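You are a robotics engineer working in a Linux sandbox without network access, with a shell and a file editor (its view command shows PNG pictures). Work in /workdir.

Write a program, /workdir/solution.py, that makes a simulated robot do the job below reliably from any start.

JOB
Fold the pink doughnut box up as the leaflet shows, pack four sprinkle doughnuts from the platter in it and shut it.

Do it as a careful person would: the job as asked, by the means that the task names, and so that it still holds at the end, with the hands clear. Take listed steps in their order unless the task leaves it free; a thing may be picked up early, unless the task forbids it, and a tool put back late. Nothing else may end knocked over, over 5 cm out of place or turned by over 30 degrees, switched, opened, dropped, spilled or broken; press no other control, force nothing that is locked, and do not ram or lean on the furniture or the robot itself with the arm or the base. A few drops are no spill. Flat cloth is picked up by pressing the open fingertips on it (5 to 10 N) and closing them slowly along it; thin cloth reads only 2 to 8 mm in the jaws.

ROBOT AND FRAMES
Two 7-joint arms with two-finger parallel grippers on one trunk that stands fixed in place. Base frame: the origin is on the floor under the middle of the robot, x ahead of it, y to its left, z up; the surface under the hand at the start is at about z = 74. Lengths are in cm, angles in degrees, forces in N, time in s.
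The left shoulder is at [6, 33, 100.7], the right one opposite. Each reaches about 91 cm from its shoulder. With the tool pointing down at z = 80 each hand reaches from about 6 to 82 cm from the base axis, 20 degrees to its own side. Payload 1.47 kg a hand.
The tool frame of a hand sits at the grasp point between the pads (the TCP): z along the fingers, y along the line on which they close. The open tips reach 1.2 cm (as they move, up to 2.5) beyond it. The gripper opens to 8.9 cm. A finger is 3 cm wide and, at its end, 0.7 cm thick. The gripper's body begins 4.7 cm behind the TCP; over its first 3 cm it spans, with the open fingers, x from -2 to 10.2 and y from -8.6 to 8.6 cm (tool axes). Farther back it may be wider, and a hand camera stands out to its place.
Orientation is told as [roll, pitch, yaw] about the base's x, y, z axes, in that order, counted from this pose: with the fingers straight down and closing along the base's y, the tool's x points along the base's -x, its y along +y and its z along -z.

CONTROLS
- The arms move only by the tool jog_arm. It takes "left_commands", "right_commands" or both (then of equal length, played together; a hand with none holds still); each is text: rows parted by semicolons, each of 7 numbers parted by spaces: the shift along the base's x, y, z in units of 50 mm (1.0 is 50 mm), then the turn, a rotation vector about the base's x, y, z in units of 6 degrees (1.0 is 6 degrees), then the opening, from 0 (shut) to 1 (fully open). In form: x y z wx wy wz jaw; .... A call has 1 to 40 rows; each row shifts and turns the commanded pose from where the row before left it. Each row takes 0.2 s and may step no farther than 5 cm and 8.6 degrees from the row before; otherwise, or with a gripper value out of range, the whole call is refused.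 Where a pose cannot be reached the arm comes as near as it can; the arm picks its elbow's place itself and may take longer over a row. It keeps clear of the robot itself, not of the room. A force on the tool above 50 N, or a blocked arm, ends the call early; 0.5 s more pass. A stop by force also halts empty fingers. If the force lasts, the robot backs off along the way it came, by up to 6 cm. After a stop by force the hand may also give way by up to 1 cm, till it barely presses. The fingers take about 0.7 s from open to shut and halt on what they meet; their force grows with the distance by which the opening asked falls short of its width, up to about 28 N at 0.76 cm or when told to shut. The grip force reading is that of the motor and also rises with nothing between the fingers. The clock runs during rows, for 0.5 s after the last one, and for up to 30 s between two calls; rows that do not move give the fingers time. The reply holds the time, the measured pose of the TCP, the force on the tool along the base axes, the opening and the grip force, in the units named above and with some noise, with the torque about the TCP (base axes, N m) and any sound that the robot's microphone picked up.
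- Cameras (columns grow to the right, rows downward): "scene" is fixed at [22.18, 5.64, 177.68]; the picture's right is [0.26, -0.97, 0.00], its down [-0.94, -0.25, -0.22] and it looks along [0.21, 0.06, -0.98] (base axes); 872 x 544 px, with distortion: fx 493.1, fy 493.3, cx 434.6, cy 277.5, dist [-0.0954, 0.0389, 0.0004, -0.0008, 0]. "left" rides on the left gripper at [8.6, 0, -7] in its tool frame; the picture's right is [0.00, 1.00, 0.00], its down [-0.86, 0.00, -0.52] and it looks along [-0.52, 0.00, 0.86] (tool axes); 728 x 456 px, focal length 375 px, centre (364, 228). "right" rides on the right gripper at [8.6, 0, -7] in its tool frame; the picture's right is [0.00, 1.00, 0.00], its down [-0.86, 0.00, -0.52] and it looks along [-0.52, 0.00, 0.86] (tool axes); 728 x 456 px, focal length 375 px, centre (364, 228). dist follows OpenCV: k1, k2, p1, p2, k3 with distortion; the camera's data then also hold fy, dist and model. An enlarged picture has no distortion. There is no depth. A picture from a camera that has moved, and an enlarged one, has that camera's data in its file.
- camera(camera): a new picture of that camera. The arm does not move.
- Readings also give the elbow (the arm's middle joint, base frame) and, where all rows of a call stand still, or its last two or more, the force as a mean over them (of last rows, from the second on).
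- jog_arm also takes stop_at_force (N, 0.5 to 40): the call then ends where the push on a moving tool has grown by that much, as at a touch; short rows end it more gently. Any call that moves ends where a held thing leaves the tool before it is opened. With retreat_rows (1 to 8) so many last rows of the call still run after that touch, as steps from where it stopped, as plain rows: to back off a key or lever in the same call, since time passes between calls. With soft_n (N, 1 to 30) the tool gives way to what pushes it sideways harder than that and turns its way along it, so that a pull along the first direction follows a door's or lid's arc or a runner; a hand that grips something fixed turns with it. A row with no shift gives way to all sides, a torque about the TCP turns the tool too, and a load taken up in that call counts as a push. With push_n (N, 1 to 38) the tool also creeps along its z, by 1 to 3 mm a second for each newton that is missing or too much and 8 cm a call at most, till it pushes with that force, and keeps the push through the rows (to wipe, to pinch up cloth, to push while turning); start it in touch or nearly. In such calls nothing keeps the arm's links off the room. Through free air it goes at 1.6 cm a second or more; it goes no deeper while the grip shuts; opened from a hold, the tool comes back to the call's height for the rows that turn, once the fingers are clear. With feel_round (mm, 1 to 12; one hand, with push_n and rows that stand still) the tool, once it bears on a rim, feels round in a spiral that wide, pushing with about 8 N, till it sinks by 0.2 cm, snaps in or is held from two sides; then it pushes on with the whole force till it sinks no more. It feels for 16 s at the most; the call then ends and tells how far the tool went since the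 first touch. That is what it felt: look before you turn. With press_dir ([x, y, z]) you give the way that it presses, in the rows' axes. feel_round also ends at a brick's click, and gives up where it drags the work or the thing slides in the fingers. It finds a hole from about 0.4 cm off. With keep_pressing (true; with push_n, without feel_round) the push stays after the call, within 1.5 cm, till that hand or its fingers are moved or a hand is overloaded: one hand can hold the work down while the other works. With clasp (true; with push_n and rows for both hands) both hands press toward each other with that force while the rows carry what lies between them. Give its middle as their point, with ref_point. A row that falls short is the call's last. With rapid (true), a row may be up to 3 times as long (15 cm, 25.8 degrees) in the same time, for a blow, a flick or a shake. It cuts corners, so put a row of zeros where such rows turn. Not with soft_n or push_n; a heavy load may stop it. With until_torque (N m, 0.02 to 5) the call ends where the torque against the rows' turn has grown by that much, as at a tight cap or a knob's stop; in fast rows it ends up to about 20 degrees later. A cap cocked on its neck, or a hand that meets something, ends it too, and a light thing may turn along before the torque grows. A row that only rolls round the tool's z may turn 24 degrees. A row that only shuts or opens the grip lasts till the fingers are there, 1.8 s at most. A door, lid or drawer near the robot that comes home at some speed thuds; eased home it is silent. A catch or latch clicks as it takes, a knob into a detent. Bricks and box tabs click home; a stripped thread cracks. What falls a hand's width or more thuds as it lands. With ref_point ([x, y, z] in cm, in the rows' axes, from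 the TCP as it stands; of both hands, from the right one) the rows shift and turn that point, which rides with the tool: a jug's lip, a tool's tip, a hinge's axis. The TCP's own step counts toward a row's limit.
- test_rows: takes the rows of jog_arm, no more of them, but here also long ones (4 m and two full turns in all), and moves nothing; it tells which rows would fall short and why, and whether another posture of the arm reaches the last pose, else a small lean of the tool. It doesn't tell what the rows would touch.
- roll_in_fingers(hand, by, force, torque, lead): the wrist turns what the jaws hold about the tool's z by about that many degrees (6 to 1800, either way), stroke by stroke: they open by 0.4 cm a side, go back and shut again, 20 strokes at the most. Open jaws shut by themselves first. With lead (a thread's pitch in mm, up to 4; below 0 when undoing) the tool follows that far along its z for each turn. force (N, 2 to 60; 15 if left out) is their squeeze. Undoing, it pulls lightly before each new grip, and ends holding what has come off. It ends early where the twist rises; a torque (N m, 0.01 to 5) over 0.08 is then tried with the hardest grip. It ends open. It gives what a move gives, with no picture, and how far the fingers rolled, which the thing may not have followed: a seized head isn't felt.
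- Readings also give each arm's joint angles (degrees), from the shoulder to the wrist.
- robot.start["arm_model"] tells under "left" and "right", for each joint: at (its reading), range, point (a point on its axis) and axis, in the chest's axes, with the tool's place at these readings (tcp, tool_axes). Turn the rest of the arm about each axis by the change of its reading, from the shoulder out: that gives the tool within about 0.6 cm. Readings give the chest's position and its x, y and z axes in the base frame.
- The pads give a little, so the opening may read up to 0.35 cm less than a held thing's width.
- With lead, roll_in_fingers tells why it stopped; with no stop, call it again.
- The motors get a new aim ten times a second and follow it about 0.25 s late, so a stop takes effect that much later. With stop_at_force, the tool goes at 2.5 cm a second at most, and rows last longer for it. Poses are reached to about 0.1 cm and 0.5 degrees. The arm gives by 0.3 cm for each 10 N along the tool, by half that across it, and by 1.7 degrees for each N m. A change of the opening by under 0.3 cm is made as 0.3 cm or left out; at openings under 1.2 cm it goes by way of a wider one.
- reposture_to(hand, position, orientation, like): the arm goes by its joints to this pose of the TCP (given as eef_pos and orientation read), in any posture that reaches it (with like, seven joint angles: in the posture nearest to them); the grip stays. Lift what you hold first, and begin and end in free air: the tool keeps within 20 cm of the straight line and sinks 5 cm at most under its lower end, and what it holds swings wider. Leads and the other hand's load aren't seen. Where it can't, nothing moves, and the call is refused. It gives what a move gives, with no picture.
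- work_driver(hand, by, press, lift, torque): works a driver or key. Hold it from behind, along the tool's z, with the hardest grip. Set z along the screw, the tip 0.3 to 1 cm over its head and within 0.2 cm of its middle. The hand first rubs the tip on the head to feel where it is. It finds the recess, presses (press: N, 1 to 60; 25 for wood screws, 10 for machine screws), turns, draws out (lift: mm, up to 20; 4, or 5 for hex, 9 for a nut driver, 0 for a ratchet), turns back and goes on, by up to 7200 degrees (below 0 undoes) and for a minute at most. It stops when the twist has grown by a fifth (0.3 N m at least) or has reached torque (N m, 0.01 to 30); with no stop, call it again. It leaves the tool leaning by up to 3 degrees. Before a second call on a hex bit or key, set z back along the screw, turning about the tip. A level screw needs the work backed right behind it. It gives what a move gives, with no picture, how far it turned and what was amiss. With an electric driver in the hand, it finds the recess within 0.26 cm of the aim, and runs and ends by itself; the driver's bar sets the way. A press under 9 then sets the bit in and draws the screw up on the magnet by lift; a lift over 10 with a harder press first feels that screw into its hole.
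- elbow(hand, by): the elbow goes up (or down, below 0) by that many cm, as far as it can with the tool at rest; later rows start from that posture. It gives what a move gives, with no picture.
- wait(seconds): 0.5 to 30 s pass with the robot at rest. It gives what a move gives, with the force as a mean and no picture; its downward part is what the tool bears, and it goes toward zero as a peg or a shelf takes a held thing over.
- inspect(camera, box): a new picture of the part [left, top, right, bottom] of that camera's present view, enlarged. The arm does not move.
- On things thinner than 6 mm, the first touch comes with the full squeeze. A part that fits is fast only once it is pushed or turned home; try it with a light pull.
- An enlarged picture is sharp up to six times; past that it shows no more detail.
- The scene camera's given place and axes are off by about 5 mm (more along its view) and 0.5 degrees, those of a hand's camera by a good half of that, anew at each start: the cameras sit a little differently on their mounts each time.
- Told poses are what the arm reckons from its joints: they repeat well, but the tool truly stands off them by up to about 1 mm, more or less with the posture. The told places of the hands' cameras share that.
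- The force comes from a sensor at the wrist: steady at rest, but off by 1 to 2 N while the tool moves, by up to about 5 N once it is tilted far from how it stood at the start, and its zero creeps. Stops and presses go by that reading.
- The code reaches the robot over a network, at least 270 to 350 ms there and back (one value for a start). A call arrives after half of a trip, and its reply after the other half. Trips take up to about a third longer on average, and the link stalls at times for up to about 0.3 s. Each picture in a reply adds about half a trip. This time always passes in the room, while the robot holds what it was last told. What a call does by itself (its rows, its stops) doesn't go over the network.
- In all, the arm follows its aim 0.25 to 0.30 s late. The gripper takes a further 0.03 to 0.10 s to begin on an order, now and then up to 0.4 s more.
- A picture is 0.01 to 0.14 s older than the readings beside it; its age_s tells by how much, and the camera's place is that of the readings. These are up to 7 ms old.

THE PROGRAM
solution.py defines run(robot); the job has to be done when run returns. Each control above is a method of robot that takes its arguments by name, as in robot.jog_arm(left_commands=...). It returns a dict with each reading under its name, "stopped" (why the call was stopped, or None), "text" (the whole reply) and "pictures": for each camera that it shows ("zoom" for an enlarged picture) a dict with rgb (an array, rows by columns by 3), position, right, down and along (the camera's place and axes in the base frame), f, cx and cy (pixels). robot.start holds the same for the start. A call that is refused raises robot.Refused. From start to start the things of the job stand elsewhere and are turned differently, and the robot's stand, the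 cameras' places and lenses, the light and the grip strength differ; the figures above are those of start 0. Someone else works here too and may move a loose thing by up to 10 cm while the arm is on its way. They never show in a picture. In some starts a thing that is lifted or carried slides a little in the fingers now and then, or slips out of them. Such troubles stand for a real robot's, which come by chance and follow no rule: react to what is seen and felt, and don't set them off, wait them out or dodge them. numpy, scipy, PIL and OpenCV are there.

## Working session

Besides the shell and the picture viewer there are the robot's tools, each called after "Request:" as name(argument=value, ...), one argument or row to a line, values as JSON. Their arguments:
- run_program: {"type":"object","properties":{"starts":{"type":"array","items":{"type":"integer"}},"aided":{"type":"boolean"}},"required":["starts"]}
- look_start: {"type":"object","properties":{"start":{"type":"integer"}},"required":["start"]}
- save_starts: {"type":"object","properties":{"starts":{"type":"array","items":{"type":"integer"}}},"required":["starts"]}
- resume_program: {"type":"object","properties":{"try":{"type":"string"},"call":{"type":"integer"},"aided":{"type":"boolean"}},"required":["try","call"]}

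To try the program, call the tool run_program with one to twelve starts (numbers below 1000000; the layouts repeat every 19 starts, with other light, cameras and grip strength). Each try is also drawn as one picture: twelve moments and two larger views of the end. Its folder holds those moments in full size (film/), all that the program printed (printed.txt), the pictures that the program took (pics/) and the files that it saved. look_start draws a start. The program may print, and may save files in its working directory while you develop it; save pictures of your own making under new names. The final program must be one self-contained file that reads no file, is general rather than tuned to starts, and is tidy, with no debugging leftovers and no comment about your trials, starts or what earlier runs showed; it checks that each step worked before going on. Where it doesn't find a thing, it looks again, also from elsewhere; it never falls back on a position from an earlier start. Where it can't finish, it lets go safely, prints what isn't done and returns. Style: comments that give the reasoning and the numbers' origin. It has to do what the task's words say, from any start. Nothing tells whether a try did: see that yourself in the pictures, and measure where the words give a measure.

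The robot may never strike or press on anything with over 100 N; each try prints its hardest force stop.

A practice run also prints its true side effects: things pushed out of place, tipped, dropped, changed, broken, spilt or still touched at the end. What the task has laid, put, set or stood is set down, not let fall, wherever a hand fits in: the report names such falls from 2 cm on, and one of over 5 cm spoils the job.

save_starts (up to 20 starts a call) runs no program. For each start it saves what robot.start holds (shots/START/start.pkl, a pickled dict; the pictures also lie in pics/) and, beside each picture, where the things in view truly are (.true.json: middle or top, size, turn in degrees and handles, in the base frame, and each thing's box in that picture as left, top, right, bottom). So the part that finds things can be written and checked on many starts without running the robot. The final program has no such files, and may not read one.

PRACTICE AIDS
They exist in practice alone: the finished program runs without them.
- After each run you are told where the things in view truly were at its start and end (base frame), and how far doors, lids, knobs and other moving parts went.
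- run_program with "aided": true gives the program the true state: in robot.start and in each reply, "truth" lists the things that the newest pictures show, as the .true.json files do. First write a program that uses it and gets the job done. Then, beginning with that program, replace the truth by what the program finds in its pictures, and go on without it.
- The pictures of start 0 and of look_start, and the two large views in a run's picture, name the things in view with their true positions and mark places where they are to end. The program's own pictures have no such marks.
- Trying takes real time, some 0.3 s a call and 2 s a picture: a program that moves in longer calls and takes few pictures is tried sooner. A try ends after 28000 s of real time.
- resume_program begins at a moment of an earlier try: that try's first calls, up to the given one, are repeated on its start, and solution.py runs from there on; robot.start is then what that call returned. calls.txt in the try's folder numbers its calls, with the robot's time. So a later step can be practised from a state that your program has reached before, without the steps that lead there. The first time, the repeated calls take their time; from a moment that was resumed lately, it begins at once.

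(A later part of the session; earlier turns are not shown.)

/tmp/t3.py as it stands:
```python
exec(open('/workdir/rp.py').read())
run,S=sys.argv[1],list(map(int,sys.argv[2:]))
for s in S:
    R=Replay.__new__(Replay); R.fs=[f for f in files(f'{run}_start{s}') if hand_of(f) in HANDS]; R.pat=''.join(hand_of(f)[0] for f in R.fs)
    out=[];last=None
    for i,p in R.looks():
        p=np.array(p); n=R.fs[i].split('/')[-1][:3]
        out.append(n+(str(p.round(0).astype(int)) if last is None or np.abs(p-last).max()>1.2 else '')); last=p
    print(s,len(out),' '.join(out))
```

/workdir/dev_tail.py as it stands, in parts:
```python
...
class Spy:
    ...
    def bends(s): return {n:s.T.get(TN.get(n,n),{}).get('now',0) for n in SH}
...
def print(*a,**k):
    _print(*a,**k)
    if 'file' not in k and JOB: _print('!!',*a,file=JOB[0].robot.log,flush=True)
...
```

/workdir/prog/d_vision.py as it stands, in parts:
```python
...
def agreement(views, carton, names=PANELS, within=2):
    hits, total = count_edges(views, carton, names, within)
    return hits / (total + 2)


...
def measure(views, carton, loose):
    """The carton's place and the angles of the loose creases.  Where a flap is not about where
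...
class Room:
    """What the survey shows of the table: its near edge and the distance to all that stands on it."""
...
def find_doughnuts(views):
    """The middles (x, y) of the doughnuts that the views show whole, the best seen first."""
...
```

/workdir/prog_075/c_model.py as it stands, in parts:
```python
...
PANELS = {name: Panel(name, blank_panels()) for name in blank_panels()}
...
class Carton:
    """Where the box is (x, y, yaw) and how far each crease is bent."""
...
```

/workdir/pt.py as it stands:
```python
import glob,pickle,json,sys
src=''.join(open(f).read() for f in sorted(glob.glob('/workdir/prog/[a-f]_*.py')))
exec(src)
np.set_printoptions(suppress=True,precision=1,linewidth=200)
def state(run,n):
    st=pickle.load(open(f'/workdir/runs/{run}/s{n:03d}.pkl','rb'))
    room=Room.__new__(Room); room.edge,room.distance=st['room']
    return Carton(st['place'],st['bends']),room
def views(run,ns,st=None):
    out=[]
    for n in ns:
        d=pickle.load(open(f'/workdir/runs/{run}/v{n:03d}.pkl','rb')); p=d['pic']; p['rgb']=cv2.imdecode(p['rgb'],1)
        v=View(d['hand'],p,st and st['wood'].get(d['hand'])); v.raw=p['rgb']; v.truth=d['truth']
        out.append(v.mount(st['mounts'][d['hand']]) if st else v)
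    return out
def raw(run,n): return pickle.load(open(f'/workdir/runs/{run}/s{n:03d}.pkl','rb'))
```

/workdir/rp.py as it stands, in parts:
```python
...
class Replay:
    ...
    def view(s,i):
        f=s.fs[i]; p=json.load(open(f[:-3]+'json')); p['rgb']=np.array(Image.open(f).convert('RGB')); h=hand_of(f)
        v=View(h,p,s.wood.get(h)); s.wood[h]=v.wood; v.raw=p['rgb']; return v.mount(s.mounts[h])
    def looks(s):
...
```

Request:
run_program(
  starts=[106,107,108,109,111,112,113,1007,20011,345678,777777,912345],
  aided=false,
)

```text
start 106: the program ran to its end; ended at 1041 s after 416 calls; force stops 0; side effects: none; picture: runs/076_start106/film.png
truly, at the start (base frame, cm): pink doughnut box middle [32.3, 15.5, 74.1], turned -15.0 degrees; sprinkle doughnut middle [42.3, -22.3, 75.7], turned 108.0 degrees; pink doughnut box inside top [32.4, 15.7, 74.3], turned -15.0 degrees; sprinkle doughnut middle [36.4, -13.0, 75.7], turned -102.0 degrees; sprinkle doughnut middle [34.8, -20.7, 75.7], turned -32.0 degrees; sprinkle doughnut middle [44.0, -14.7, 75.7], turned 38.0 degrees; pink doughnut box right side middle [42.2, 12.9, 74.1], turned to -0.0 degrees (shut 90.0, open 0.0); pink doughnut box right back ear middle [44.9, 23.3, 74.1], turned to 0.0 degrees (shut 90.0, open 0.0); pink doughnut box right front ear middle [39.4, 2.6, 74.1], turned to -0.0 degrees (shut 90.0, open 0.0); pink doughnut box back wall middle [35.0, 25.9, 74.1], turned to -0.0 degrees (shut 90.0, open 0.0); pink doughnut box front wall middle [29.6, 5.2, 74.1], turned to -0.0 degrees (shut 90.0, open 0.0); leaflet middle [70.2, 23.1, 87.3], turned -85.0 degrees; pink doughnut box wall top middle [28.8, 2.4, 74.1], turned to -0.0 degrees (shut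 90.0, open 0.0); pink doughnut box right lid wing middle [46.6, 33.8, 74.1], turned to 0.0 degrees (shut 90.0, open 0.0); pink doughnut box inner wall middle [28.1, -0.4, 74.1], turned to 0.0 degrees (shut 90.0, open 0.0); platter middle [39.4, -17.7, 74.9], turned -102.0 degrees
truly, at the end (base frame, cm): platter middle [39.4, -17.7, 74.9], turned -102.0 degrees
truly, parts that move: pink doughnut box right side turns from 90 (shut) to 0 (open) degrees: -0 at the start, -0 to 161.6 on the way, 89.9 at the end; pink doughnut box right back ear turns from 90 (shut) to 0 (open) degrees: 0 at the start, -78.9 to 90.1 on the way, 90.1 at the end; pink doughnut box right front ear turns from 90 (shut) to 0 (open) degrees: -0 at the start, -78.9 to 90.3 on the way, 89.6 at the end; pink doughnut box back wall turns from 90 (shut) to 0 (open) degrees: -0 at the start, -1.3 to 90.5 on the way, 90.5 at the end; pink doughnut box front wall turns from 90 (shut) to 0 (open) degrees: -0 at the start, -0 to 90.5 on the way, 89.4 at the end; pink doughnut box wall top turns from 90 (shut) to 0 (open) degrees: -0 at the start, -0 to 97.9 on the way, 88.7 at the end; pink doughnut box right lid wing turns from 90 (shut) to 0 (open) degrees: 0 at the start, 0 to 172 on the way, 91.6 at the end; pink doughnut box inner wall turns from 90 (shut) to 0 (open) degrees: 0 at the start, 0 to 109.2 on the way, 90.5 at the end
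The box is folded, packed and shut.

start 107: the program ran to its end; ended at 1255 s after 495 calls; force stops 0; side effects: none; picture: runs/076_start107/film.png
truly, at the start (base frame, cm): pink doughnut box middle [56.4, 23.8, 74.1], turned 64.0 degrees; sprinkle doughnut middle [53.1, -14.9, 75.7], turned 176.0 degrees; pink doughnut box inside top [56.3, 23.9, 74.3], turned 64.0 degrees; sprinkle doughnut middle [45.2, -14.4, 75.7], turned -114.0 degrees; sprinkle doughnut middle [44.8, -22.1, 75.7], turned 26.0 degrees; sprinkle doughnut middle [52.5, -22.7, 75.7], turned -44.0 degrees; platter middle [48.9, -18.5, 74.9], turned 176.0 degrees; pink doughnut box left back ear middle [42.4, 19.2, 74.1], turned to 0.0 degrees (shut 90.0, open 0.0); pink doughnut box left side middle [52.0, 14.6, 74.1], turned to -0.0 degrees (shut 90.0, open 0.0); pink doughnut box back wall middle [46.8, 28.4, 74.1], turned to -0.0 degrees (shut 90.0, open 0.0); pink doughnut box left lid wing middle [33.3, 24.7, 74.1], turned to 0.0 degrees (shut 90.0, open 0.0); pink doughnut box lid middle [37.6, 32.8, 74.1], turned to -0.0 degrees (shut 90.0, open 0.0); pink doughnut box left front ear middle [61.7, 10.0, 74.1], turned to -0.0 degrees (shut 90.0, open 0.0); pink doughnut box right back ear middle [51.2, 37.6, 74.1], turned to 0.0 degrees (shut 90.0, open 0.0); pink doughnut box front wall middle [66.1, 19.2, 74.1], turned to -0.0 degrees (shut 90.0, open 0.0); pink doughnut box right side middle [60.8, 33.0, 74.1], turned to -0.0 degrees (shut 90.0, open 0.0)
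truly, at the end (base frame, cm): platter middle [48.9, -18.5, 74.9], turned 176.0 degrees
truly, parts that move: pink doughnut box left back ear turns from 90 (shut) to 0 (open) degrees: 0 at the start, -76.6 to 90.1 on the way, 90 at the end; pink doughnut box left side turns from 90 (shut) to 0 (open) degrees: -0 at the start, -0 to 160.5 on the way, 90 at the end; pink doughnut box back wall turns from 90 (shut) to 0 (open) degrees: -0 at the start, -0.1 to 90.5 on the way, 90.5 at the end; pink doughnut box left lid wing turns from 90 (shut) to 0 (open) degrees: 0 at the start, 0 to 169.6 on the way, 89.7 at the end; pink doughnut box lid turns from 90 (shut) to 0 (open) degrees: -0 at the start, -0.1 to 92.4 on the way, 92.4 at the end; pink doughnut box left front ear turns from 90 (shut) to 0 (open) degrees: -0 at the start, -76.6 to 91.2 on the way, 89.6 at the end; pink doughnut box right back ear turns from 90 (shut) to 0 (open) degrees: 0 at the start, -78.9 to 90.1 on the way, 90 at the end; pink doughnut box front wall turns from 90 (shut) to 0 (open) degrees: -0 at the start, -1.3 to 90.5 on the way, 89.4 at the end
The box is folded, packed and shut.

start 108: the program ran to its end; ended at 948 s after 384 calls; force stops 0; side effects: none; picture: runs/076_start108/film.png
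truly, at the start (base frame, cm): pink doughnut box middle [35.8, 18.6, 74.1], turned -32.0 degrees; sprinkle doughnut middle [48.9, -12.0, 75.7], turned -146.0 degrees; pink doughnut box inside top [35.9, 18.7, 74.3], turned -32.0 degrees; sprinkle doughnut middle [41.5, -20.1, 75.7], turned 4.0 degrees; sprinkle doughnut middle [41.1, -12.4, 75.7], turned 144.0 degrees; sprinkle doughnut middle [49.4, -19.7, 75.7], turned 74.0 degrees; pink doughnut box right side middle [44.5, 13.2, 74.1], turned to -0.0 degrees (shut 90.0, open 0.0); pink doughnut box right front ear middle [38.8, 4.1, 74.1], turned to -0.0 degrees (shut 90.0, open 0.0); pink doughnut box right back ear middle [50.1, 22.3, 74.1], turned to 0.0 degrees (shut 90.0, open 0.0); platter middle [45.2, -16.0, 74.9], turned 4.0 degrees; pink doughnut box front wall middle [30.1, 9.5, 74.1], turned to -0.0 degrees (shut 90.0, open 0.0); pink doughnut box wall top middle [28.6, 7.0, 74.1], turned to -0.0 degrees (shut 90.0, open 0.0); pink doughnut box back wall middle [41.5, 27.7, 74.1], turned to -0.0 degrees (shut 90.0, open 0.0); pink doughnut box inner wall middle [27.1, 4.6, 74.1], turned to 0.0 degrees (shut 90.0, open 0.0); leaflet middle [73.6, 11.1, 87.3], turned -76.0 degrees; pink doughnut box left side middle [27.1, 24.0, 74.1], turned to -0.0 degrees (shut 90.0, open 0.0)
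truly, at the end (base frame, cm): platter middle [45.2, -16.0, 74.9], turned 4.0 degrees
truly, parts that move: pink doughnut box right side turns from 90 (shut) to 0 (open) degrees: -0 at the start, -0 to 161.6 on the way, 89.9 at the end; pink doughnut box right front ear turns from 90 (shut) to 0 (open) degrees: -0 at the start, -78.9 to 90.2 on the way, 89.6 at the end; pink doughnut box right back ear turns from 90 (shut) to 0 (open) degrees: 0 at the start, -78.9 to 90.1 on the way, 90.1 at the end; pink doughnut box front wall turns from 90 (shut) to 0 (open) degrees: -0 at the start, -0.2 to 90.5 on the way, 89.4 at the end; pink doughnut box wall top turns from 90 (shut) to 0 (open) degrees: -0 at the start, -0 to 98.1 on the way, 90.3 at the end; pink doughnut box back wall turns from 90 (shut) to 0 (open) degrees: -0 at the start, -0 to 90.5 on the way, 90.5 at the end; pink doughnut box inner wall turns from 90 (shut) to 0 (open) degrees: 0 at the start, 0 to 109.1 on the way, 88.9 at the end; pink doughnut box left side turns from 90 (shut) to 0 (open) degrees: -0 at the start, -0 to 161.1 on the way, 89.9 at the end
The box is folded, packed and shut.

start 109: the program ran to its end; ended at 977 s after 384 calls; force stops 0; side effects: none; picture: runs/076_start109/film.png
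truly, at the start (base frame, cm): pink doughnut box middle [34.1, 10.2, 74.1], turned -22.0 degrees; sprinkle doughnut middle [39.5, -14.7, 75.7], turned -84.0 degrees; pink doughnut box inside top [34.2, 10.4, 74.3], turned -22.0 degrees; sprinkle doughnut middle [49.9, -18.3, 75.7], turned -14.0 degrees; sprinkle doughnut middle [46.6, -11.3, 75.7], turned -154.0 degrees; sprinkle doughnut middle [42.9, -21.6, 75.7], turned 56.0 degrees; pink doughnut box right side middle [43.6, 6.4, 74.1], turned to -0.0 degrees (shut 90.0, open 0.0); pink doughnut box right back ear middle [47.5, 16.3, 74.1], turned to 0.0 degrees (shut 90.0, open 0.0); platter middle [44.7, -16.5, 74.9], turned -154.0 degrees; pink doughnut box back wall middle [38.1, 20.2, 74.1], turned to -0.0 degrees (shut 90.0, open 0.0); pink doughnut box right front ear middle [39.5, -3.6, 74.1], turned to -0.0 degrees (shut 90.0, open 0.0); pink doughnut box front wall middle [30.1, 0.3, 74.1], turned to -0.0 degrees (shut 90.0, open 0.0); pink doughnut box right lid wing middle [50.5, 26.5, 74.1], turned to 0.0 degrees (shut 90.0, open 0.0); pink doughnut box wall top middle [29.0, -2.4, 74.1], turned to -0.0 degrees (shut 90.0, open 0.0); pink doughnut box lid middle [41.9, 29.6, 74.1], turned to 0.0 degrees (shut 90.0, open 0.0); pink doughnut box left side middle [24.6, 14.0, 74.1], turned to -0.0 degrees (shut 90.0, open 0.0)
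truly, at the end (base frame, cm): platter middle [44.7, -16.5, 74.9], turned -154.0 degrees
truly, parts that move: pink doughnut box right side turns from 90 (shut) to 0 (open) degrees: -0 at the start, -0 to 161.6 on the way, 90 at the end; pink doughnut box right back ear turns from 90 (shut) to 0 (open) degrees: 0 at the start, -78.9 to 90.1 on the way, 90.1 at the end; pink doughnut box back wall turns from 90 (shut) to 0 (open) degrees: -0 at the start, -1.1 to 90.5 on the way, 90.5 at the end; pink doughnut box right front ear turns from 90 (shut) to 0 (open) degrees: -0 at the start, -78.9 to 90.3 on the way, 89.6 at the end; pink doughnut box front wall turns from 90 (shut) to 0 (open) degrees: -0 at the start, -0.1 to 90.5 on the way, 89.4 at the end; pink doughnut box right lid wing turns from 90 (shut) to 0 (open) degrees: 0 at the start, 0 to 172 on the way, 92 at the end; pink doughnut box wall top turns from 90 (shut) to 0 (open) degrees: -0 at the start, -0 to 98.3 on the way, 89.9 at the end; pink doughnut box lid turns from 90 (shut) to 0 (open) degrees: 0 at the start, -0.2 to 92.5 on the way, 92.5 at the end
The box is folded, packed and shut.

start 111: the program ran to its end; ended at 973 s after 384 calls; force stops 0; side effects: none; picture: runs/076_start111/film.png
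truly, at the start (base frame, cm): pink doughnut box middle [45.8, 17.9, 74.1], turned -15.0 degrees; sprinkle doughnut middle [54.8, -23.4, 75.7], turned 60.0 degrees; pink doughnut box inside top [45.8, 18.0, 74.3], turned -15.0 degrees; sprinkle doughnut middle [52.1, -12.7, 75.7], turned -90.0 degrees; sprinkle doughnut middle [48.1, -19.4, 75.7], turned -160.0 degrees; sprinkle doughnut middle [58.8, -16.6, 75.7], turned 130.0 degrees; pink doughnut box front wall middle [43.0, 7.5, 74.1], turned to -0.0 degrees (shut 90.0, open 0.0); pink doughnut box wall top middle [42.3, 4.7, 74.1], turned to -0.0 degrees (shut 90.0, open 0.0); pink doughnut box left side middle [35.9, 20.5, 74.1], turned to -0.0 degrees (shut 90.0, open 0.0); pink doughnut box inner wall middle [41.6, 1.9, 74.1], turned to 0.0 degrees (shut 90.0, open 0.0); pink doughnut box right side middle [55.7, 15.3, 74.1], turned to -0.0 degrees (shut 90.0, open 0.0); pink doughnut box left front ear middle [33.2, 10.1, 74.1], turned to -0.0 degrees (shut 90.0, open 0.0); pink doughnut box right front ear middle [52.9, 4.9, 74.1], turned to -0.0 degrees (shut 90.0, open 0.0); pink doughnut box back wall middle [48.5, 28.2, 74.1], turned to -0.0 degrees (shut 90.0, open 0.0); pink doughnut box left back ear middle [38.6, 30.8, 74.1], turned to 0.0 degrees (shut 90.0, open 0.0); pink doughnut box right back ear middle [58.4, 25.6, 74.1], turned to 0.0 degrees (shut 90.0, open 0.0)
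truly, at the end (base frame, cm): pink doughnut box middle [44.5, 16.4, 74.2], turned -1.0 degrees; platter middle [53.4, -18.0, 74.9], turned 60.0 degrees
truly, parts that move: pink doughnut box front wall turns from 90 (shut) to 0 (open) degrees: -0 at the start, -0.1 to 90.5 on the way, 89.4 at the end; pink doughnut box wall top turns from 90 (shut) to 0 (open) degrees: -0 at the start, -0 to 98 on the way, 90.3 at the end; pink doughnut box left side turns from 90 (shut) to 0 (open) degrees: -0 at the start, -0 to 161.2 on the way, 89.9 at the end; pink doughnut box inner wall turns from 90 (shut) to 0 (open) degrees: 0 at the start, 0 to 109.6 on the way, 88.9 at the end; pink doughnut box right side turns from 90 (shut) to 0 (open) degrees: -0 at the start, -0 to 161.3 on the way, 90 at the end; pink doughnut box left front ear turns from 90 (shut) to 0 (open) degrees: -0 at the start, -78.8 to 90.3 on the way, 89.6 at the end; pink doughnut box right front ear turns from 90 (shut) to 0 (open) degrees: -0 at the start, -78.9 to 90.5 on the way, 89.6 at the end; pink doughnut box back wall turns from 90 (shut) to 0 (open) degrees: -0 at the start, -0.1 to 90.5 on the way, 90.5 at the end
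The box is folded, packed and shut.

start 112: the program ran to its end; ended at 964 s after 384 calls; force stops 0; side effects: none; picture: runs/076_start112/film.png
truly, at the start (base frame, cm): pink doughnut box middle [37.2, 24.2, 74.1], turned -8.0 degrees; sprinkle doughnut middle [42.6, -8.1, 75.7], turned 112.0 degrees; pink doughnut box inside top [37.2, 24.4, 74.3], turned -8.0 degrees; sprinkle doughnut middle [49.4, -11.8, 75.7], turned -178.0 degrees; sprinkle doughnut middle [38.8, -14.8, 75.7], turned -28.0 degrees; sprinkle doughnut middle [45.7, -18.6, 75.7], turned 42.0 degrees; pink doughnut box right side middle [47.3, 22.8, 74.1], turned to -0.0 degrees (shut 90.0, open 0.0); pink doughnut box right back ear middle [48.8, 33.3, 74.1], turned to 0.0 degrees (shut 90.0, open 0.0); pink doughnut box right front ear middle [45.8, 12.1, 74.1], turned to -0.0 degrees (shut 90.0, open 0.0); pink doughnut box back wall middle [38.7, 34.8, 74.1], turned to -0.0 degrees (shut 90.0, open 0.0); pink doughnut box front wall middle [35.7, 13.6, 74.1], turned to -0.0 degrees (shut 90.0, open 0.0); pink doughnut box wall top middle [35.3, 10.7, 74.1], turned to -0.0 degrees (shut 90.0, open 0.0); platter middle [44.1, -13.3, 74.9], turned -28.0 degrees; pink doughnut box left side middle [27.1, 25.6, 74.1], turned to -0.0 degrees (shut 90.0, open 0.0); pink doughnut box inner wall middle [34.9, 7.9, 74.1], turned to 0.0 degrees (shut 90.0, open 0.0); pink doughnut box right lid wing middle [49.3, 44.0, 74.1], turned to 0.0 degrees (shut 90.0, open 0.0)
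truly, at the end (base frame, cm): platter middle [44.1, -13.3, 74.9], turned -28.0 degrees
truly, parts that move: pink doughnut box right side turns from 90 (shut) to 0 (open) degrees: -0 at the start, -0 to 161.6 on the way, 89.7 at the end; pink doughnut box right back ear turns from 90 (shut) to 0 (open) degrees: 0 at the start, -78.9 to 90.1 on the way, 90.1 at the end; pink doughnut box right front ear turns from 90 (shut) to 0 (open) degrees: -0 at the start, -78.9 to 90.3 on the way, 89.6 at the end; pink doughnut box back wall turns from 90 (shut) to 0 (open) degrees: -0 at the start, -0.1 to 90.5 on the way, 90.5 at the end; pink doughnut box front wall turns from 90 (shut) to 0 (open) degrees: -0 at the start, -1.7 to 90.5 on the way, 89.4 at the end; pink doughnut box wall top turns from 90 (shut) to 0 (open) degrees: -0 at the start, -0 to 98 on the way, 89.7 at the end; pink doughnut box left side turns from 90 (shut) to 0 (open) degrees: -0 at the start, -0 to 161.3 on the way, 89.7 at the end; pink doughnut box inner wall turns from 90 (shut) to 0 (open) degrees: 0 at the start, 0 to 109 on the way, 89.5 at the end
The box is folded, packed and shut.

start 113: the program ran to its end; ended at 998 s after 398 calls; force stops 0; side effects: none; picture: runs/076_start113/film.png
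truly, at the start (base frame, cm): pink doughnut box middle [37.9, 15.6, 74.1], turned 8.0 degrees; sprinkle doughnut middle [55.8, -22.0, 75.7], turned 123.0 degrees; pink doughnut box inside top [37.8, 15.7, 74.3], turned 8.0 degrees; sprinkle doughnut middle [51.6, -15.4, 75.7], turned -167.0 degrees; sprinkle doughnut middle [45.1, -19.6, 75.7], turned -27.0 degrees; sprinkle doughnut middle [49.3, -26.1, 75.7], turned -97.0 degrees; pink doughnut box right front ear middle [49.5, 6.3, 74.1], turned to -0.0 degrees (shut 90.0, open 0.0); pink doughnut box front wall middle [39.4, 4.9, 74.1], turned to -0.0 degrees (shut 90.0, open 0.0); pink doughnut box wall top middle [39.8, 2.1, 74.1], turned to -0.0 degrees (shut 90.0, open 0.0); pink doughnut box right side middle [48.0, 17.0, 74.1], turned to -0.0 degrees (shut 90.0, open 0.0); pink doughnut box inner wall middle [40.2, -0.8, 74.1], turned to -0.0 degrees (shut 90.0, open 0.0); pink doughnut box left front ear middle [29.3, 3.5, 74.1], turned to -0.0 degrees (shut 90.0, open 0.0); platter middle [50.4, -20.8, 74.9], turned 123.0 degrees; pink doughnut box left side middle [27.8, 14.1, 74.1], turned to -0.0 degrees (shut 90.0, open 0.0); pink doughnut box right back ear middle [46.5, 27.5, 74.1], turned to 0.0 degrees (shut 90.0, open 0.0); pink doughnut box back wall middle [36.4, 26.2, 74.1], turned to -0.0 degrees (shut 90.0, open 0.0)
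truly, at the end (base frame, cm): platter middle [50.4, -20.8, 74.9], turned 123.0 degrees
truly, parts that move: pink doughnut box right front ear turns from 90 (shut) to 0 (open) degrees: -0 at the start, -78.9 to 90.2 on the way, 89.6 at the end; pink doughnut box front wall turns from 90 (shut) to 0 (open) degrees: -0 at the start, -0.1 to 90.5 on the way, 89.4 at the end; pink doughnut box wall top turns from 90 (shut) to 0 (open) degrees: -0 at the start, -0 to 98.3 on the way, 88.4 at the end; pink doughnut box right side turns from 90 (shut) to 0 (open) degrees: -0 at the start, -0 to 161.6 on the way, 89.6 at the end; pink doughnut box inner wall turns from 90 (shut) to 0 (open) degrees: -0 at the start, -0 to 109.5 on the way, 90.8 at the end; pink doughnut box left front ear turns from 90 (shut) to 0 (open) degrees: -0 at the start, -78.9 to 90.3 on the way, 89.6 at the end; pink doughnut box left side turns from 90 (shut) to 0 (open) degrees: -0 at the start, -0 to 161.3 on the way, 89.6 at the end; pink doughnut box right back ear turns from 90 (shut) to 0 (open) degrees: 0 at the start, -78.9 to 90.1 on the way, 90.1 at the end
The box is folded, packed and shut.

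start 1007: the program ran to its end; ended at 1143 s after 441 calls; force stops 0; side effects: none; picture: runs/076_start1007/film.png
truly, at the start (base frame, cm): pink doughnut box middle [50.6, 16.0, 74.1], turned 2.0 degrees; sprinkle doughnut middle [38.2, -13.2, 75.7], turned -12.0 degrees; pink doughnut box inside top [50.6, 16.1, 74.3], turned 2.0 degrees; sprinkle doughnut middle [49.2, -12.8, 75.7], turned 138.0 degrees; sprinkle doughnut middle [43.4, -7.5, 75.7], turned -152.0 degrees; sprinkle doughnut middle [43.9, -18.5, 75.7], turned -82.0 degrees; platter middle [43.7, -13.0, 74.9], turned 138.0 degrees; pink doughnut box inner wall middle [51.3, -0.5, 74.1], turned to 0.0 degrees (shut 90.0, open 0.0); pink doughnut box left side middle [40.4, 15.6, 74.1], turned to -0.0 degrees (shut 90.0, open 0.0); pink doughnut box wall top middle [51.2, 2.4, 74.1], turned to -0.0 degrees (shut 90.0, open 0.0); pink doughnut box left front ear middle [40.9, 4.8, 74.1], turned to -0.0 degrees (shut 90.0, open 0.0); pink doughnut box front wall middle [51.1, 5.2, 74.1], turned to -0.0 degrees (shut 90.0, open 0.0); pink doughnut box left back ear middle [40.0, 26.2, 74.1], turned to 0.0 degrees (shut 90.0, open 0.0); pink doughnut box back wall middle [50.2, 26.7, 74.1], turned to -0.0 degrees (shut 90.0, open 0.0); pink doughnut box right side middle [60.8, 16.4, 74.1], turned to -0.0 degrees (shut 90.0, open 0.0); pink doughnut box right front ear middle [61.3, 5.6, 74.1], turned to -0.0 degrees (shut 90.0, open 0.0)
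truly, at the end (base frame, cm): pink doughnut box inside top [48.0, 14.1, 74.3], turned -4.0 degrees; platter middle [43.7, -13.0, 74.9], turned 138.0 degrees
truly, parts that move: pink doughnut box inner wall turns from 90 (shut) to 0 (open) degrees: 0 at the start, 0 to 109 on the way, 88.1 at the end; pink doughnut box left side turns from 90 (shut) to 0 (open) degrees: -0 at the start, -0 to 161.3 on the way, 90.6 at the end; pink doughnut box wall top turns from 90 (shut) to 0 (open) degrees: -0 at the start, -0 to 98.4 on the way, 91.1 at the end; pink doughnut box left front ear turns from 90 (shut) to 0 (open) degrees: -0 at the start, -78.9 to 90.7 on the way, 89.6 at the end; pink doughnut box front wall turns from 90 (shut) to 0 (open) degrees: -0 at the start, -1.6 to 90.5 on the way, 89.4 at the end; pink doughnut box left back ear turns from 90 (shut) to 0 (open) degrees: 0 at the start, -78.9 to 90 on the way, 90 at the end; pink doughnut box back wall turns from 90 (shut) to 0 (open) degrees: -0 at the start, -0.2 to 90.5 on the way, 90.5 at the end; pink doughnut box right side turns from 90 (shut) to 0 (open) degrees: -0 at the start, -0 to 161.6 on the way, 90.5 at the end
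The box is folded, packed and shut.

start 20011: the program ran to its end; ended at 935 s after 357 calls; force stops 0; side effects: none; picture: runs/076_start20011/film.png
truly, at the start (base frame, cm): pink doughnut box middle [66.8, 22.6, 74.1], turned -8.0 degrees; sprinkle doughnut middle [64.6, -19.9, 75.7], turned 90.0 degrees; pink doughnut box inside top [66.8, 22.7, 74.3], turned -8.0 degrees; sprinkle doughnut middle [63.6, -30.9, 75.7], turned 20.0 degrees; sprinkle doughnut middle [69.5, -25.9, 75.7], turned 160.0 degrees; sprinkle doughnut middle [58.6, -24.8, 75.7], turned -50.0 degrees; pink doughnut box left front ear middle [55.2, 13.3, 74.1], turned to -0.0 degrees (shut 90.0, open 0.0); pink doughnut box inner wall middle [64.5, 6.2, 74.1], turned to 0.0 degrees (shut 90.0, open 0.0); pink doughnut box wall top middle [64.9, 9.1, 74.1], turned to -0.0 degrees (shut 90.0, open 0.0); pink doughnut box left side middle [56.6, 24.0, 74.1], turned to -0.0 degrees (shut 90.0, open 0.0); pink doughnut box front wall middle [65.3, 11.9, 74.1], turned to -0.0 degrees (shut 90.0, open 0.0); platter middle [64.1, -25.3, 74.9], turned -50.0 degrees; pink doughnut box left back ear middle [58.1, 34.5, 74.1], turned to 0.0 degrees (shut 90.0, open 0.0); pink doughnut box right front ear middle [75.4, 10.5, 74.1], turned to -0.0 degrees (shut 90.0, open 0.0); pink doughnut box right side middle [76.9, 21.1, 74.1], turned to -0.0 degrees (shut 90.0, open 0.0); pink doughnut box back wall middle [68.2, 33.2, 74.1], turned to -0.0 degrees (shut 90.0, open 0.0)
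truly, at the end (base frame, cm): pink doughnut box middle [52.3, 11.2, 74.2], turned -7.0 degrees; sprinkle doughnut middle [64.6, -19.9, 75.7], turned 90.0 degrees; pink doughnut box inside top [52.3, 11.4, 74.3], turned -7.0 degrees; sprinkle doughnut middle [63.6, -30.9, 75.7], turned 20.0 degrees; sprinkle doughnut middle [69.5, -25.9, 75.7], turned 160.0 degrees; sprinkle doughnut middle [58.6, -24.8, 75.7], turned -50.0 degrees; platter middle [64.1, -25.3, 74.9], turned -50.0 degrees; pink doughnut box lid flap middle [56.0, 41.6, 74.2], turned to 0.1 degrees (shut 90.0, open 0.0); pink doughnut box left lid wing middle [46.4, 33.3, 75.6], turned to 47.3 degrees (shut 90.0, open 0.0); pink doughnut box lid middle [54.8, 32.0, 74.1], turned to 0.0 degrees (shut 90.0, open 0.0); pink doughnut box right lid wing middle [62.0, 31.4, 76.1], turned to 91.9 degrees (shut 90.0, open 0.0)
truly, parts that move: pink doughnut box left front ear turns from 90 (shut) to 0 (open) degrees: -0 at the start, -78.7 to 90.4 on the way, 89.6 at the end; pink doughnut box inner wall turns from 90 (shut) to 0 (open) degrees: 0 at the start, 0 to 108.8 on the way, 90.3 at the end; pink doughnut box wall top turns from 90 (shut) to 0 (open) degrees: -0 at the start, -0 to 98.3 on the way, 88.9 at the end; pink doughnut box left side turns from 90 (shut) to 0 (open) degrees: -0 at the start, -0 to 161.2 on the way, 89.9 at the end; pink doughnut box front wall turns from 90 (shut) to 0 (open) degrees: -0 at the start, -0.1 to 90.5 on the way, 89.4 at the end; pink doughnut box left back ear turns from 90 (shut) to 0 (open) degrees: 0 at the start, -78.6 to 87.5 on the way, 87.2 at the end; pink doughnut box right front ear turns from 90 (shut) to 0 (open) degrees: -0 at the start, -78.9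 to 90.3 on the way, 89.6 at the end; pink doughnut box right side turns from 90 (shut) to 0 (open) degrees: -0 at the start, -0 to 161.6 on the way, 90.1 at the end
the near wing: the flap slips off the finger; looking again
the near wing: the flap slips off the finger; looking again
the near wing: the flap slips off the finger; looking again
Stopped, as the near wing does not stay as it should.  Not done: the lid's flaps, the back wall, packing the doughnuts, shutting the lid

start 345678: the program ran to its end; ended at 960 s after 384 calls; force stops 0; side effects: none; picture: runs/076_start345678/film.png
truly, at the start (base frame, cm): pink doughnut box middle [32.3, 15.5, 74.1], turned -15.0 degrees; sprinkle doughnut middle [42.3, -22.3, 75.7], turned 108.0 degrees; pink doughnut box inside top [32.4, 15.7, 74.3], turned -15.0 degrees; sprinkle doughnut middle [36.4, -13.0, 75.7], turned -102.0 degrees; sprinkle doughnut middle [34.8, -20.7, 75.7], turned -32.0 degrees; sprinkle doughnut middle [44.0, -14.7, 75.7], turned 38.0 degrees; pink doughnut box right front ear middle [39.4, 2.6, 74.1], turned to -0.0 degrees (shut 90.0, open 0.0); pink doughnut box right side middle [42.2, 12.9, 74.1], turned to -0.0 degrees (shut 90.0, open 0.0); pink doughnut box front wall middle [29.6, 5.2, 74.1], turned to -0.0 degrees (shut 90.0, open 0.0); platter middle [39.4, -17.7, 74.9], turned -102.0 degrees; pink doughnut box wall top middle [28.8, 2.4, 74.1], turned to -0.0 degrees (shut 90.0, open 0.0); pink doughnut box inner wall middle [28.1, -0.4, 74.1], turned to 0.0 degrees (shut 90.0, open 0.0); pink doughnut box right back ear middle [44.9, 23.3, 74.1], turned to 0.0 degrees (shut 90.0, open 0.0); pink doughnut box left front ear middle [19.7, 7.8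, 74.1], turned to -0.0 degrees (shut 90.0, open 0.0); pink doughnut box back wall middle [35.0, 25.9, 74.1], turned to -0.0 degrees (shut 90.0, open 0.0); pink doughnut box left side middle [22.4, 18.2, 74.1], turned to -0.0 degrees (shut 90.0, open 0.0)
truly, at the end (base frame, cm): platter middle [39.4, -17.7, 74.9], turned -102.0 degrees
truly, parts that move: pink doughnut box right front ear turns from 90 (shut) to 0 (open) degrees: -0 at the start, -78.9 to 90.3 on the way, 89.6 at the end; pink doughnut box right side turns from 90 (shut) to 0 (open) degrees: -0 at the start, -0 to 161.6 on the way, 90 at the end; pink doughnut box front wall turns from 90 (shut) to 0 (open) degrees: -0 at the start, -0.6 to 90.5 on the way, 89.4 at the end; pink doughnut box wall top turns from 90 (shut) to 0 (open) degrees: -0 at the start, -0 to 98.1 on the way, 89.9 at the end; pink doughnut box inner wall turns from 90 (shut) to 0 (open) degrees: 0 at the start, 0 to 109.3 on the way, 89.3 at the end; pink doughnut box right back ear turns from 90 (shut) to 0 (open) degrees: 0 at the start, -78.9 to 90.1 on the way, 90.1 at the end; pink doughnut box left front ear turns from 90 (shut) to 0 (open) degrees: -0 at the start, -78.5 to 90.3 on the way, 89.6 at the end; pink doughnut box back wall turns from 90 (shut) to 0 (open) degrees: -0 at the start, -0.1 to 90.5 on the way, 90.5 at the end
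The box is folded, packed and shut.

start 777777: the program ran to its end; ended at 1107 s after 431 calls; force stops 0; side effects: none; picture: runs/076_start777777/film.png
truly, at the start (base frame, cm): pink doughnut box middle [56.4, 23.8, 74.1], turned 64.0 degrees; sprinkle doughnut middle [53.1, -14.9, 75.7], turned 176.0 degrees; pink doughnut box inside top [56.3, 23.9, 74.3], turned 64.0 degrees; sprinkle doughnut middle [45.2, -14.4, 75.7], turned -114.0 degrees; sprinkle doughnut middle [44.8, -22.1, 75.7], turned 26.0 degrees; sprinkle doughnut middle [52.5, -22.7, 75.7], turned -44.0 degrees; pink doughnut box back wall middle [46.8, 28.4, 74.1], turned to -0.0 degrees (shut 90.0, open 0.0); pink doughnut box left back ear middle [42.4, 19.2, 74.1], turned to 0.0 degrees (shut 90.0, open 0.0); pink doughnut box left side middle [52.0, 14.6, 74.1], turned to -0.0 degrees (shut 90.0, open 0.0); pink doughnut box lid middle [37.6, 32.8, 74.1], turned to -0.0 degrees (shut 90.0, open 0.0); pink doughnut box left lid wing middle [33.3, 24.7, 74.1], turned to 0.0 degrees (shut 90.0, open 0.0); pink doughnut box right back ear middle [51.2, 37.6, 74.1], turned to 0.0 degrees (shut 90.0, open 0.0); pink doughnut box right side middle [60.8, 33.0, 74.1], turned to -0.0 degrees (shut 90.0, open 0.0); platter middle [48.9, -18.5, 74.9], turned 176.0 degrees; pink doughnut box right lid wing middle [41.2, 41.2, 74.1], turned to 0.0 degrees (shut 90.0, open 0.0); pink doughnut box front wall middle [66.1, 19.2, 74.1], turned to -0.0 degrees (shut 90.0, open 0.0)
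truly, at the end (base frame, cm): pink doughnut box middle [47.0, 13.0, 74.2], turned 1.0 degrees; platter middle [48.9, -18.5, 74.9], turned 176.0 degrees
truly, parts that move: pink doughnut box back wall turns from 90 (shut) to 0 (open) degrees: -0 at the start, -0.1 to 90.5 on the way, 90.5 at the end; pink doughnut box left back ear turns from 90 (shut) to 0 (open) degrees: 0 at the start, -78.3 to 90.1 on the way, 90.1 at the end; pink doughnut box left side turns from 90 (shut) to 0 (open) degrees: -0 at the start, -0 to 161 on the way, 89.9 at the end; pink doughnut box lid turns from 90 (shut) to 0 (open) degrees: -0 at the start, -0.5 to 92.7 on the way, 92.7 at the end; pink doughnut box left lid wing turns from 90 (shut) to 0 (open) degrees: 0 at the start, 0 to 172 on the way, 92.2 at the end; pink doughnut box right back ear turns from 90 (shut) to 0 (open) degrees: 0 at the start, -78.9 to 90.1 on the way, 90.1 at the end; pink doughnut box right side turns from 90 (shut) to 0 (open) degrees: -0 at the start, -0 to 161.6 on the way, 90.4 at the end; pink doughnut box right lid wing turns from 90 (shut) to 0 (open) degrees: 0 at the start, 0 to 172 on the way, 91.9 at the end
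The box is folded, packed and shut.

start 912345: the program ran to its end; ended at 996 s after 400 calls; force stops 0; side effects: none; picture: runs/076_start912345/film.png
truly, at the start (base frame, cm): pink doughnut box middle [44.5, 15.9, 74.1], turned 9.0 degrees; sprinkle doughnut middle [40.2, -16.9, 75.7], turned -81.0 degrees; pink doughnut box inside top [44.5, 16.1, 74.3], turned 9.0 degrees; sprinkle doughnut middle [50.7, -20.0, 75.7], turned -11.0 degrees; sprinkle doughnut middle [43.9, -23.6, 75.7], turned 59.0 degrees; sprinkle doughnut middle [47.1, -13.1, 75.7], turned -151.0 degrees; platter middle [45.5, -18.4, 74.9], turned -151.0 degrees; pink doughnut box front wall middle [46.2, 5.3, 74.1], turned to -0.0 degrees (shut 90.0, open 0.0); pink doughnut box left side middle [34.5, 14.3, 74.1], turned to -0.0 degrees (shut 90.0, open 0.0); pink doughnut box right side middle [54.6, 17.5, 74.1], turned to -0.0 degrees (shut 90.0, open 0.0); pink doughnut box wall top middle [46.7, 2.5, 74.1], turned to -0.0 degrees (shut 90.0, open 0.0); pink doughnut box back wall middle [42.9, 26.5, 74.1], turned to -0.0 degrees (shut 90.0, open 0.0); pink doughnut box left front ear middle [36.1, 3.7, 74.1], turned to -0.0 degrees (shut 90.0, open 0.0); pink doughnut box right front ear middle [56.3, 6.9, 74.1], turned to -0.0 degrees (shut 90.0, open 0.0); pink doughnut box inner wall middle [47.1, -0.3, 74.1], turned to 0.0 degrees (shut 90.0, open 0.0); pink doughnut box left back ear middle [32.8, 24.9, 74.1], turned to 0.0 degrees (shut 90.0, open 0.0)
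truly, at the end (base frame, cm): pink doughnut box middle [43.9, 14.5, 74.2], turned 0.0 degrees; platter middle [45.5, -18.4, 74.9], turned -151.0 degrees
truly, parts that move: pink doughnut box front wall turns from 90 (shut) to 0 (open) degrees: -0 at the start, -0 to 90.5 on the way, 89.4 at the end; pink doughnut box left side turns from 90 (shut) to 0 (open) degrees: -0 at the start, -0 to 161.1 on the way, 90 at the end; pink doughnut box right side turns from 90 (shut) to 0 (open) degrees: -0 at the start, -0 to 161.7 on the way, 90.1 at the end; pink doughnut box wall top turns from 90 (shut) to 0 (open) degrees: -0 at the start, -0 to 98.3 on the way, 88.6 at the end; pink doughnut box back wall turns from 90 (shut) to 0 (open) degrees: -0 at the start, -0.1 to 90.5 on the way, 90.3 at the end; pink doughnut box left front ear turns from 90 (shut) to 0 (open) degrees: -0 at the start, -78.6 to 90.8 on the way, 89.6 at the end; pink doughnut box right front ear turns from 90 (shut) to 0 (open) degrees: -0 at the start, -78.9 to 90.3 on the way, 89.6 at the end; pink doughnut box inner wall turns from 90 (shut) to 0 (open) degrees: 0 at the start, 0 to 109.3 on the way, 90.6 at the end
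The box is folded, packed and shut.
```

```bash
cd /workdir; python3 /tmp/t3.py 076 20011 107 1007 777777; python3 /tmp/t3.py 075 99; awk '$4=="camera"{printf "%s(%s) ",$1,$2}' runs/076_start20011/calls.txt | tail -c 700; echo; ls runs/076_start20011/pics | grep png | tail -26 | tr '\n' ' '
```

```text
20011 15 032[56 18  3] 056 084 110 131 151 170 189 233 277[52 11 -7] 298 318 347 376 404
107 23 031[50 18  7] 055 082 109 130 150 169 188 232 270 330[48 14 -4] 350 370 385 405 422 437 441 462 483 503 524 548
1007 23 033[49 25 -4] 056 083 109 130 150 169 188 232 260[49 15 -4] 281 301 316 337 354 369 373 394 415 436 456 481 492
777777 21 050[48 17  0] 072 097 122 143 162 181 200 244 272[48 15  1] 292 313 334 351 367 371 392 413 434 455 479
99 20 031[56 19  2] 055 082 109 129 149 168 212 241[53 11 -8] 262 282 303 320 336 340 361 382 403 424 448[53 11 -9]
.8) 65(162.6) 66(163.1) 69(170.4) 70(171.0) 86(221.4) 87(222.0) 90(227.3) 91(227.8) 103(269.7) 104(270.3) 107(275.1) 108(275.7) 120(315.6) 121(316.1) 124(321.1) 125(321.7) 137(360.7) 138(361.3) 141(366.6) 142(367.2) 154(401.2) 155(401.8) 158(411.0) 159(411.6) 194(498.6) 195(499.1) 198(504.4) 199(504.9) 201(508.3) 202(508.9) 204(517.8) 205(518.3) 213(547.4) 214(547.9) 216(551.1) 217(551.6) 219(560.4) 220(560.9) 228(589.9) 229(590.5) 231(593.8) 232(594.3) 235(601.7) 236(602.3) 239(612.2) 240(612.8) 254(656.6) 255(657.2) 258(664.9) 259(665.4) 273(707.8) 274(708.4) 277(716.4) 278(717.0) 300(781.6) 301(782.2) 304(789.9) 305(790.4) 327(855.0) 328(855.8) 331(863.5) 332(864.0) 354(928.5) 355(929.0) 
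270_left.png 271_right.png 273_left.png 274_right.png 277_left.png 278_right.png 282_left.png 283_right.png 298_left.png 299_right.png 302_left.png 303_right.png 318_left.png 319_right.png 322_left.png 323_right.png 347_left.png 348_right.png 351_left.png 352_right.png 376_left.png 377_right.png 380_left.png 381_right.png 404_left.png 405_right.png 
```

View /workdir/runs/076_start20011/film.png

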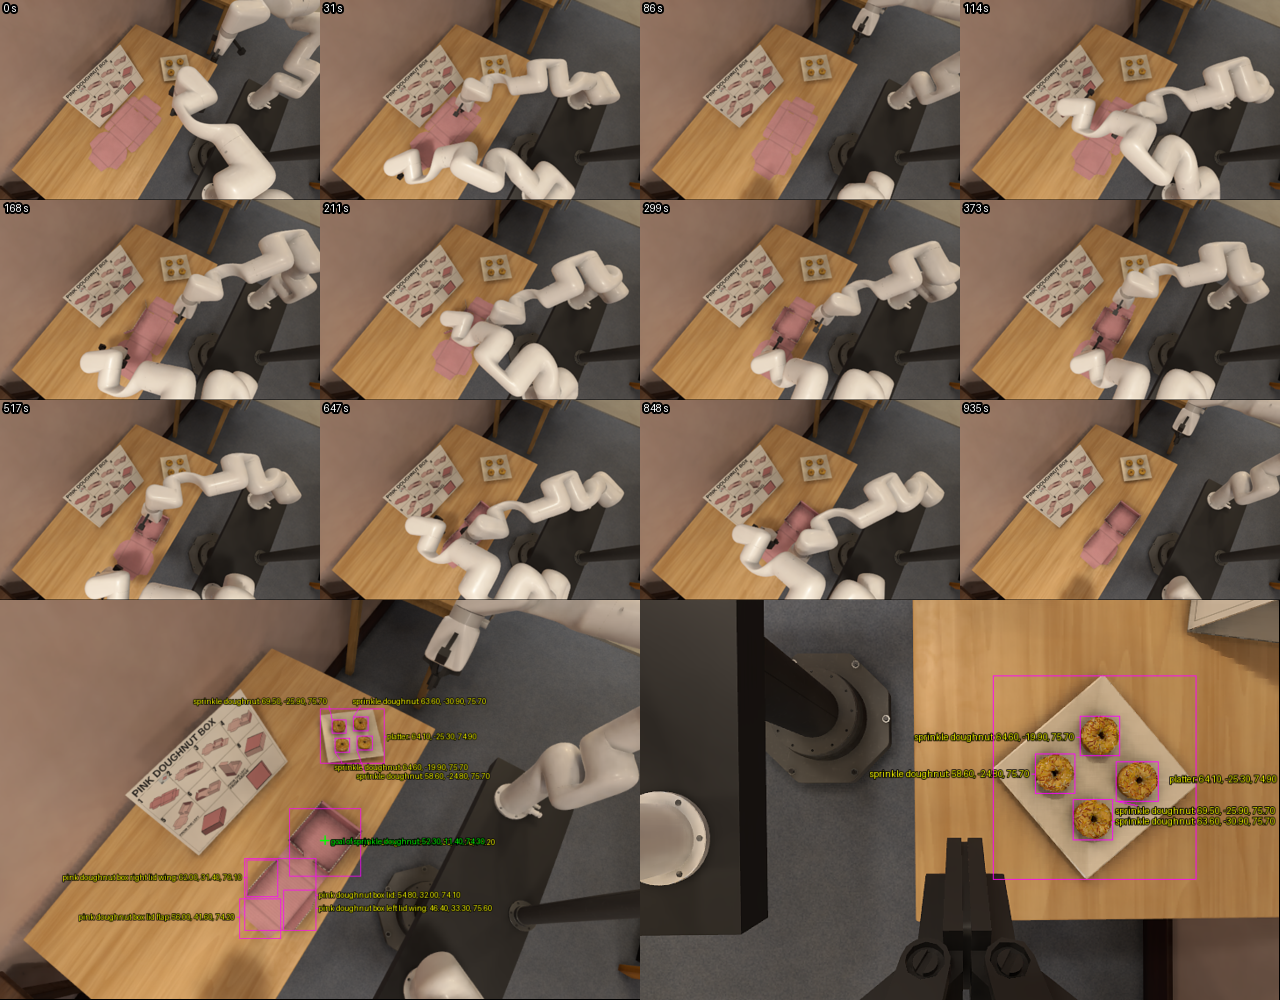

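```bash
cd /workdir && cat > mkstate.py <<'P'
# python3 mkstate.py RUN LOOKCALL SURVEYCALL 'bends dict' 'loose list' [headroom left]  -> runs/RUN/sNNN.pkl for an unaided try
exec(open('/workdir/rp.py').read())
run,call,sv=sys.argv[1],int(sys.argv[2]),int(sys.argv[3]); bends=eval(sys.argv[4]); loose=eval(sys.argv[5])
TRAY={n:90. for n in PANELS if 'side' in n or 'ear' in n and 'near w' not in n or n in('front wall','wall top','inner wall')}
R=Replay(run); cams=[int(l.split()[0]) for l in open(f'/workdir/runs/{run}/calls.txt') if l.split()[-1]=='camera']
assert len(cams)==len(R.fs)
i=cams.index(call)-1; pl=dict(R.looks())[i]; vs=[R.view(i),R.view(i+1)]
c=measure(vs,Carton(pl,TRAY|bends),loose); print(c.place,{n:round(c.bends[n]) for n in loose},agreement(vs,c),R.mounts)
j=cams.index(sv); sv=[R.view(k) for k in range(j-3,j+1)]; room=Room(sv,Carton(c.place,TRAY)); print(room.edge)
pickle.dump(dict(place=c.place,bends=c.bends,mounts=R.mounts,wood=R.wood,room=(room.edge,room.distance),doughnuts=find_doughnuts(sv),headroom={'left':int(sys.argv[6]) if sys.argv[6:] else 13,'right':13}),open(f'/workdir/runs/{run}/s{call:03d}.pkl','wb'))
P
python3 mkstate.py 076_start20011 255 232 "{'far wing':92}" "['far wing']" && python3 mkstate.py 076_start20011 274 232 "{'far wing':92,'near wing':45}" "['near wing']"; python3 mkstate.py 076_start20011 355 232 "{'far wing':92,'near wing':45}" "['near wing']"; sed -n 254,302p runs/076_start20011/calls.txt | awk '{printf "%s:%s:%s ",$1,$2,substr($4,1,3)}'; python3 - <<'P'
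from PIL import Image
W=Image.new('RGB',(728*2,456*2))
for k,f in enumerate(['298_left','318_left','323_right','404_left']):
    W.paste(Image.open(f'/workdir/runs/076_start20011/pics/{f}.png'),(k%2*728,k//2*456))
W.save('/tmp/m.png')
P
```

```text
[52.4 11.2 -7.5] {'far wing': 91} 0.8037383177570093 {'left': array([0.1, 0.1, 0.3, 0.1, 0.3, 0.1]), 'right': array([-0.1, -0. ,  0.1, -0.1,  0.1,  0.1])}
40.5
[52.4 11.2 -7.4] {'near wing': 38} 0.7832817337461301 {'left': array([0.1, 0.1, 0.3, 0.1, 0.3, 0.1]), 'right': array([-0.1, -0. ,  0.1, -0.1,  0.1,  0.1])}
40.5
[52.3 11.2 -7. ] {'near wing': 46} 0.8042168674698795 {'left': array([0.1, 0.1, 0.3, 0.1, 0.3, 0.1]), 'right': array([-0.1, -0. ,  0.1, -0.1,  0.1,  0.1])}
40.5
254:656.6:cam 255:657.2:cam 256:661.6:jog 257:664.5:jog 258:664.9:cam 259:665.4:cam 260:671.7:jog 261:673.5:jog 262:676.0:jog 263:679.4:jog 264:681.7:jog 265:683.5:jog 266:687.7:jog 267:690.4:jog 268:694.6:jog 269:697.8:jog 270:700.6:jog 271:703.5:jog 272:707.4:jog 273:707.8:cam 274:708.4:cam 275:713.0:jog 276:716.0:jog 277:716.4:cam 278:717.0:cam 279:723.2:jog 280:725.1:jog 281:727.7:jog 282:731.0:jog 283:733.4:jog 284:735.1:jog 285:739.6:jog 286:742.4:jog 287:744.1:jog 288:748.7:jog 289:751.4:jog 290:753.2:jog 291:757.8:jog 292:760.5:jog 293:762.3:jog 294:767.0:jog 295:769.7:jog 296:771.6:jog 297:774.4:jog 298:777.3:jog 299:781.3:jog 300:781.6:cam 301:782.2:cam 302:786.6:jog 
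```

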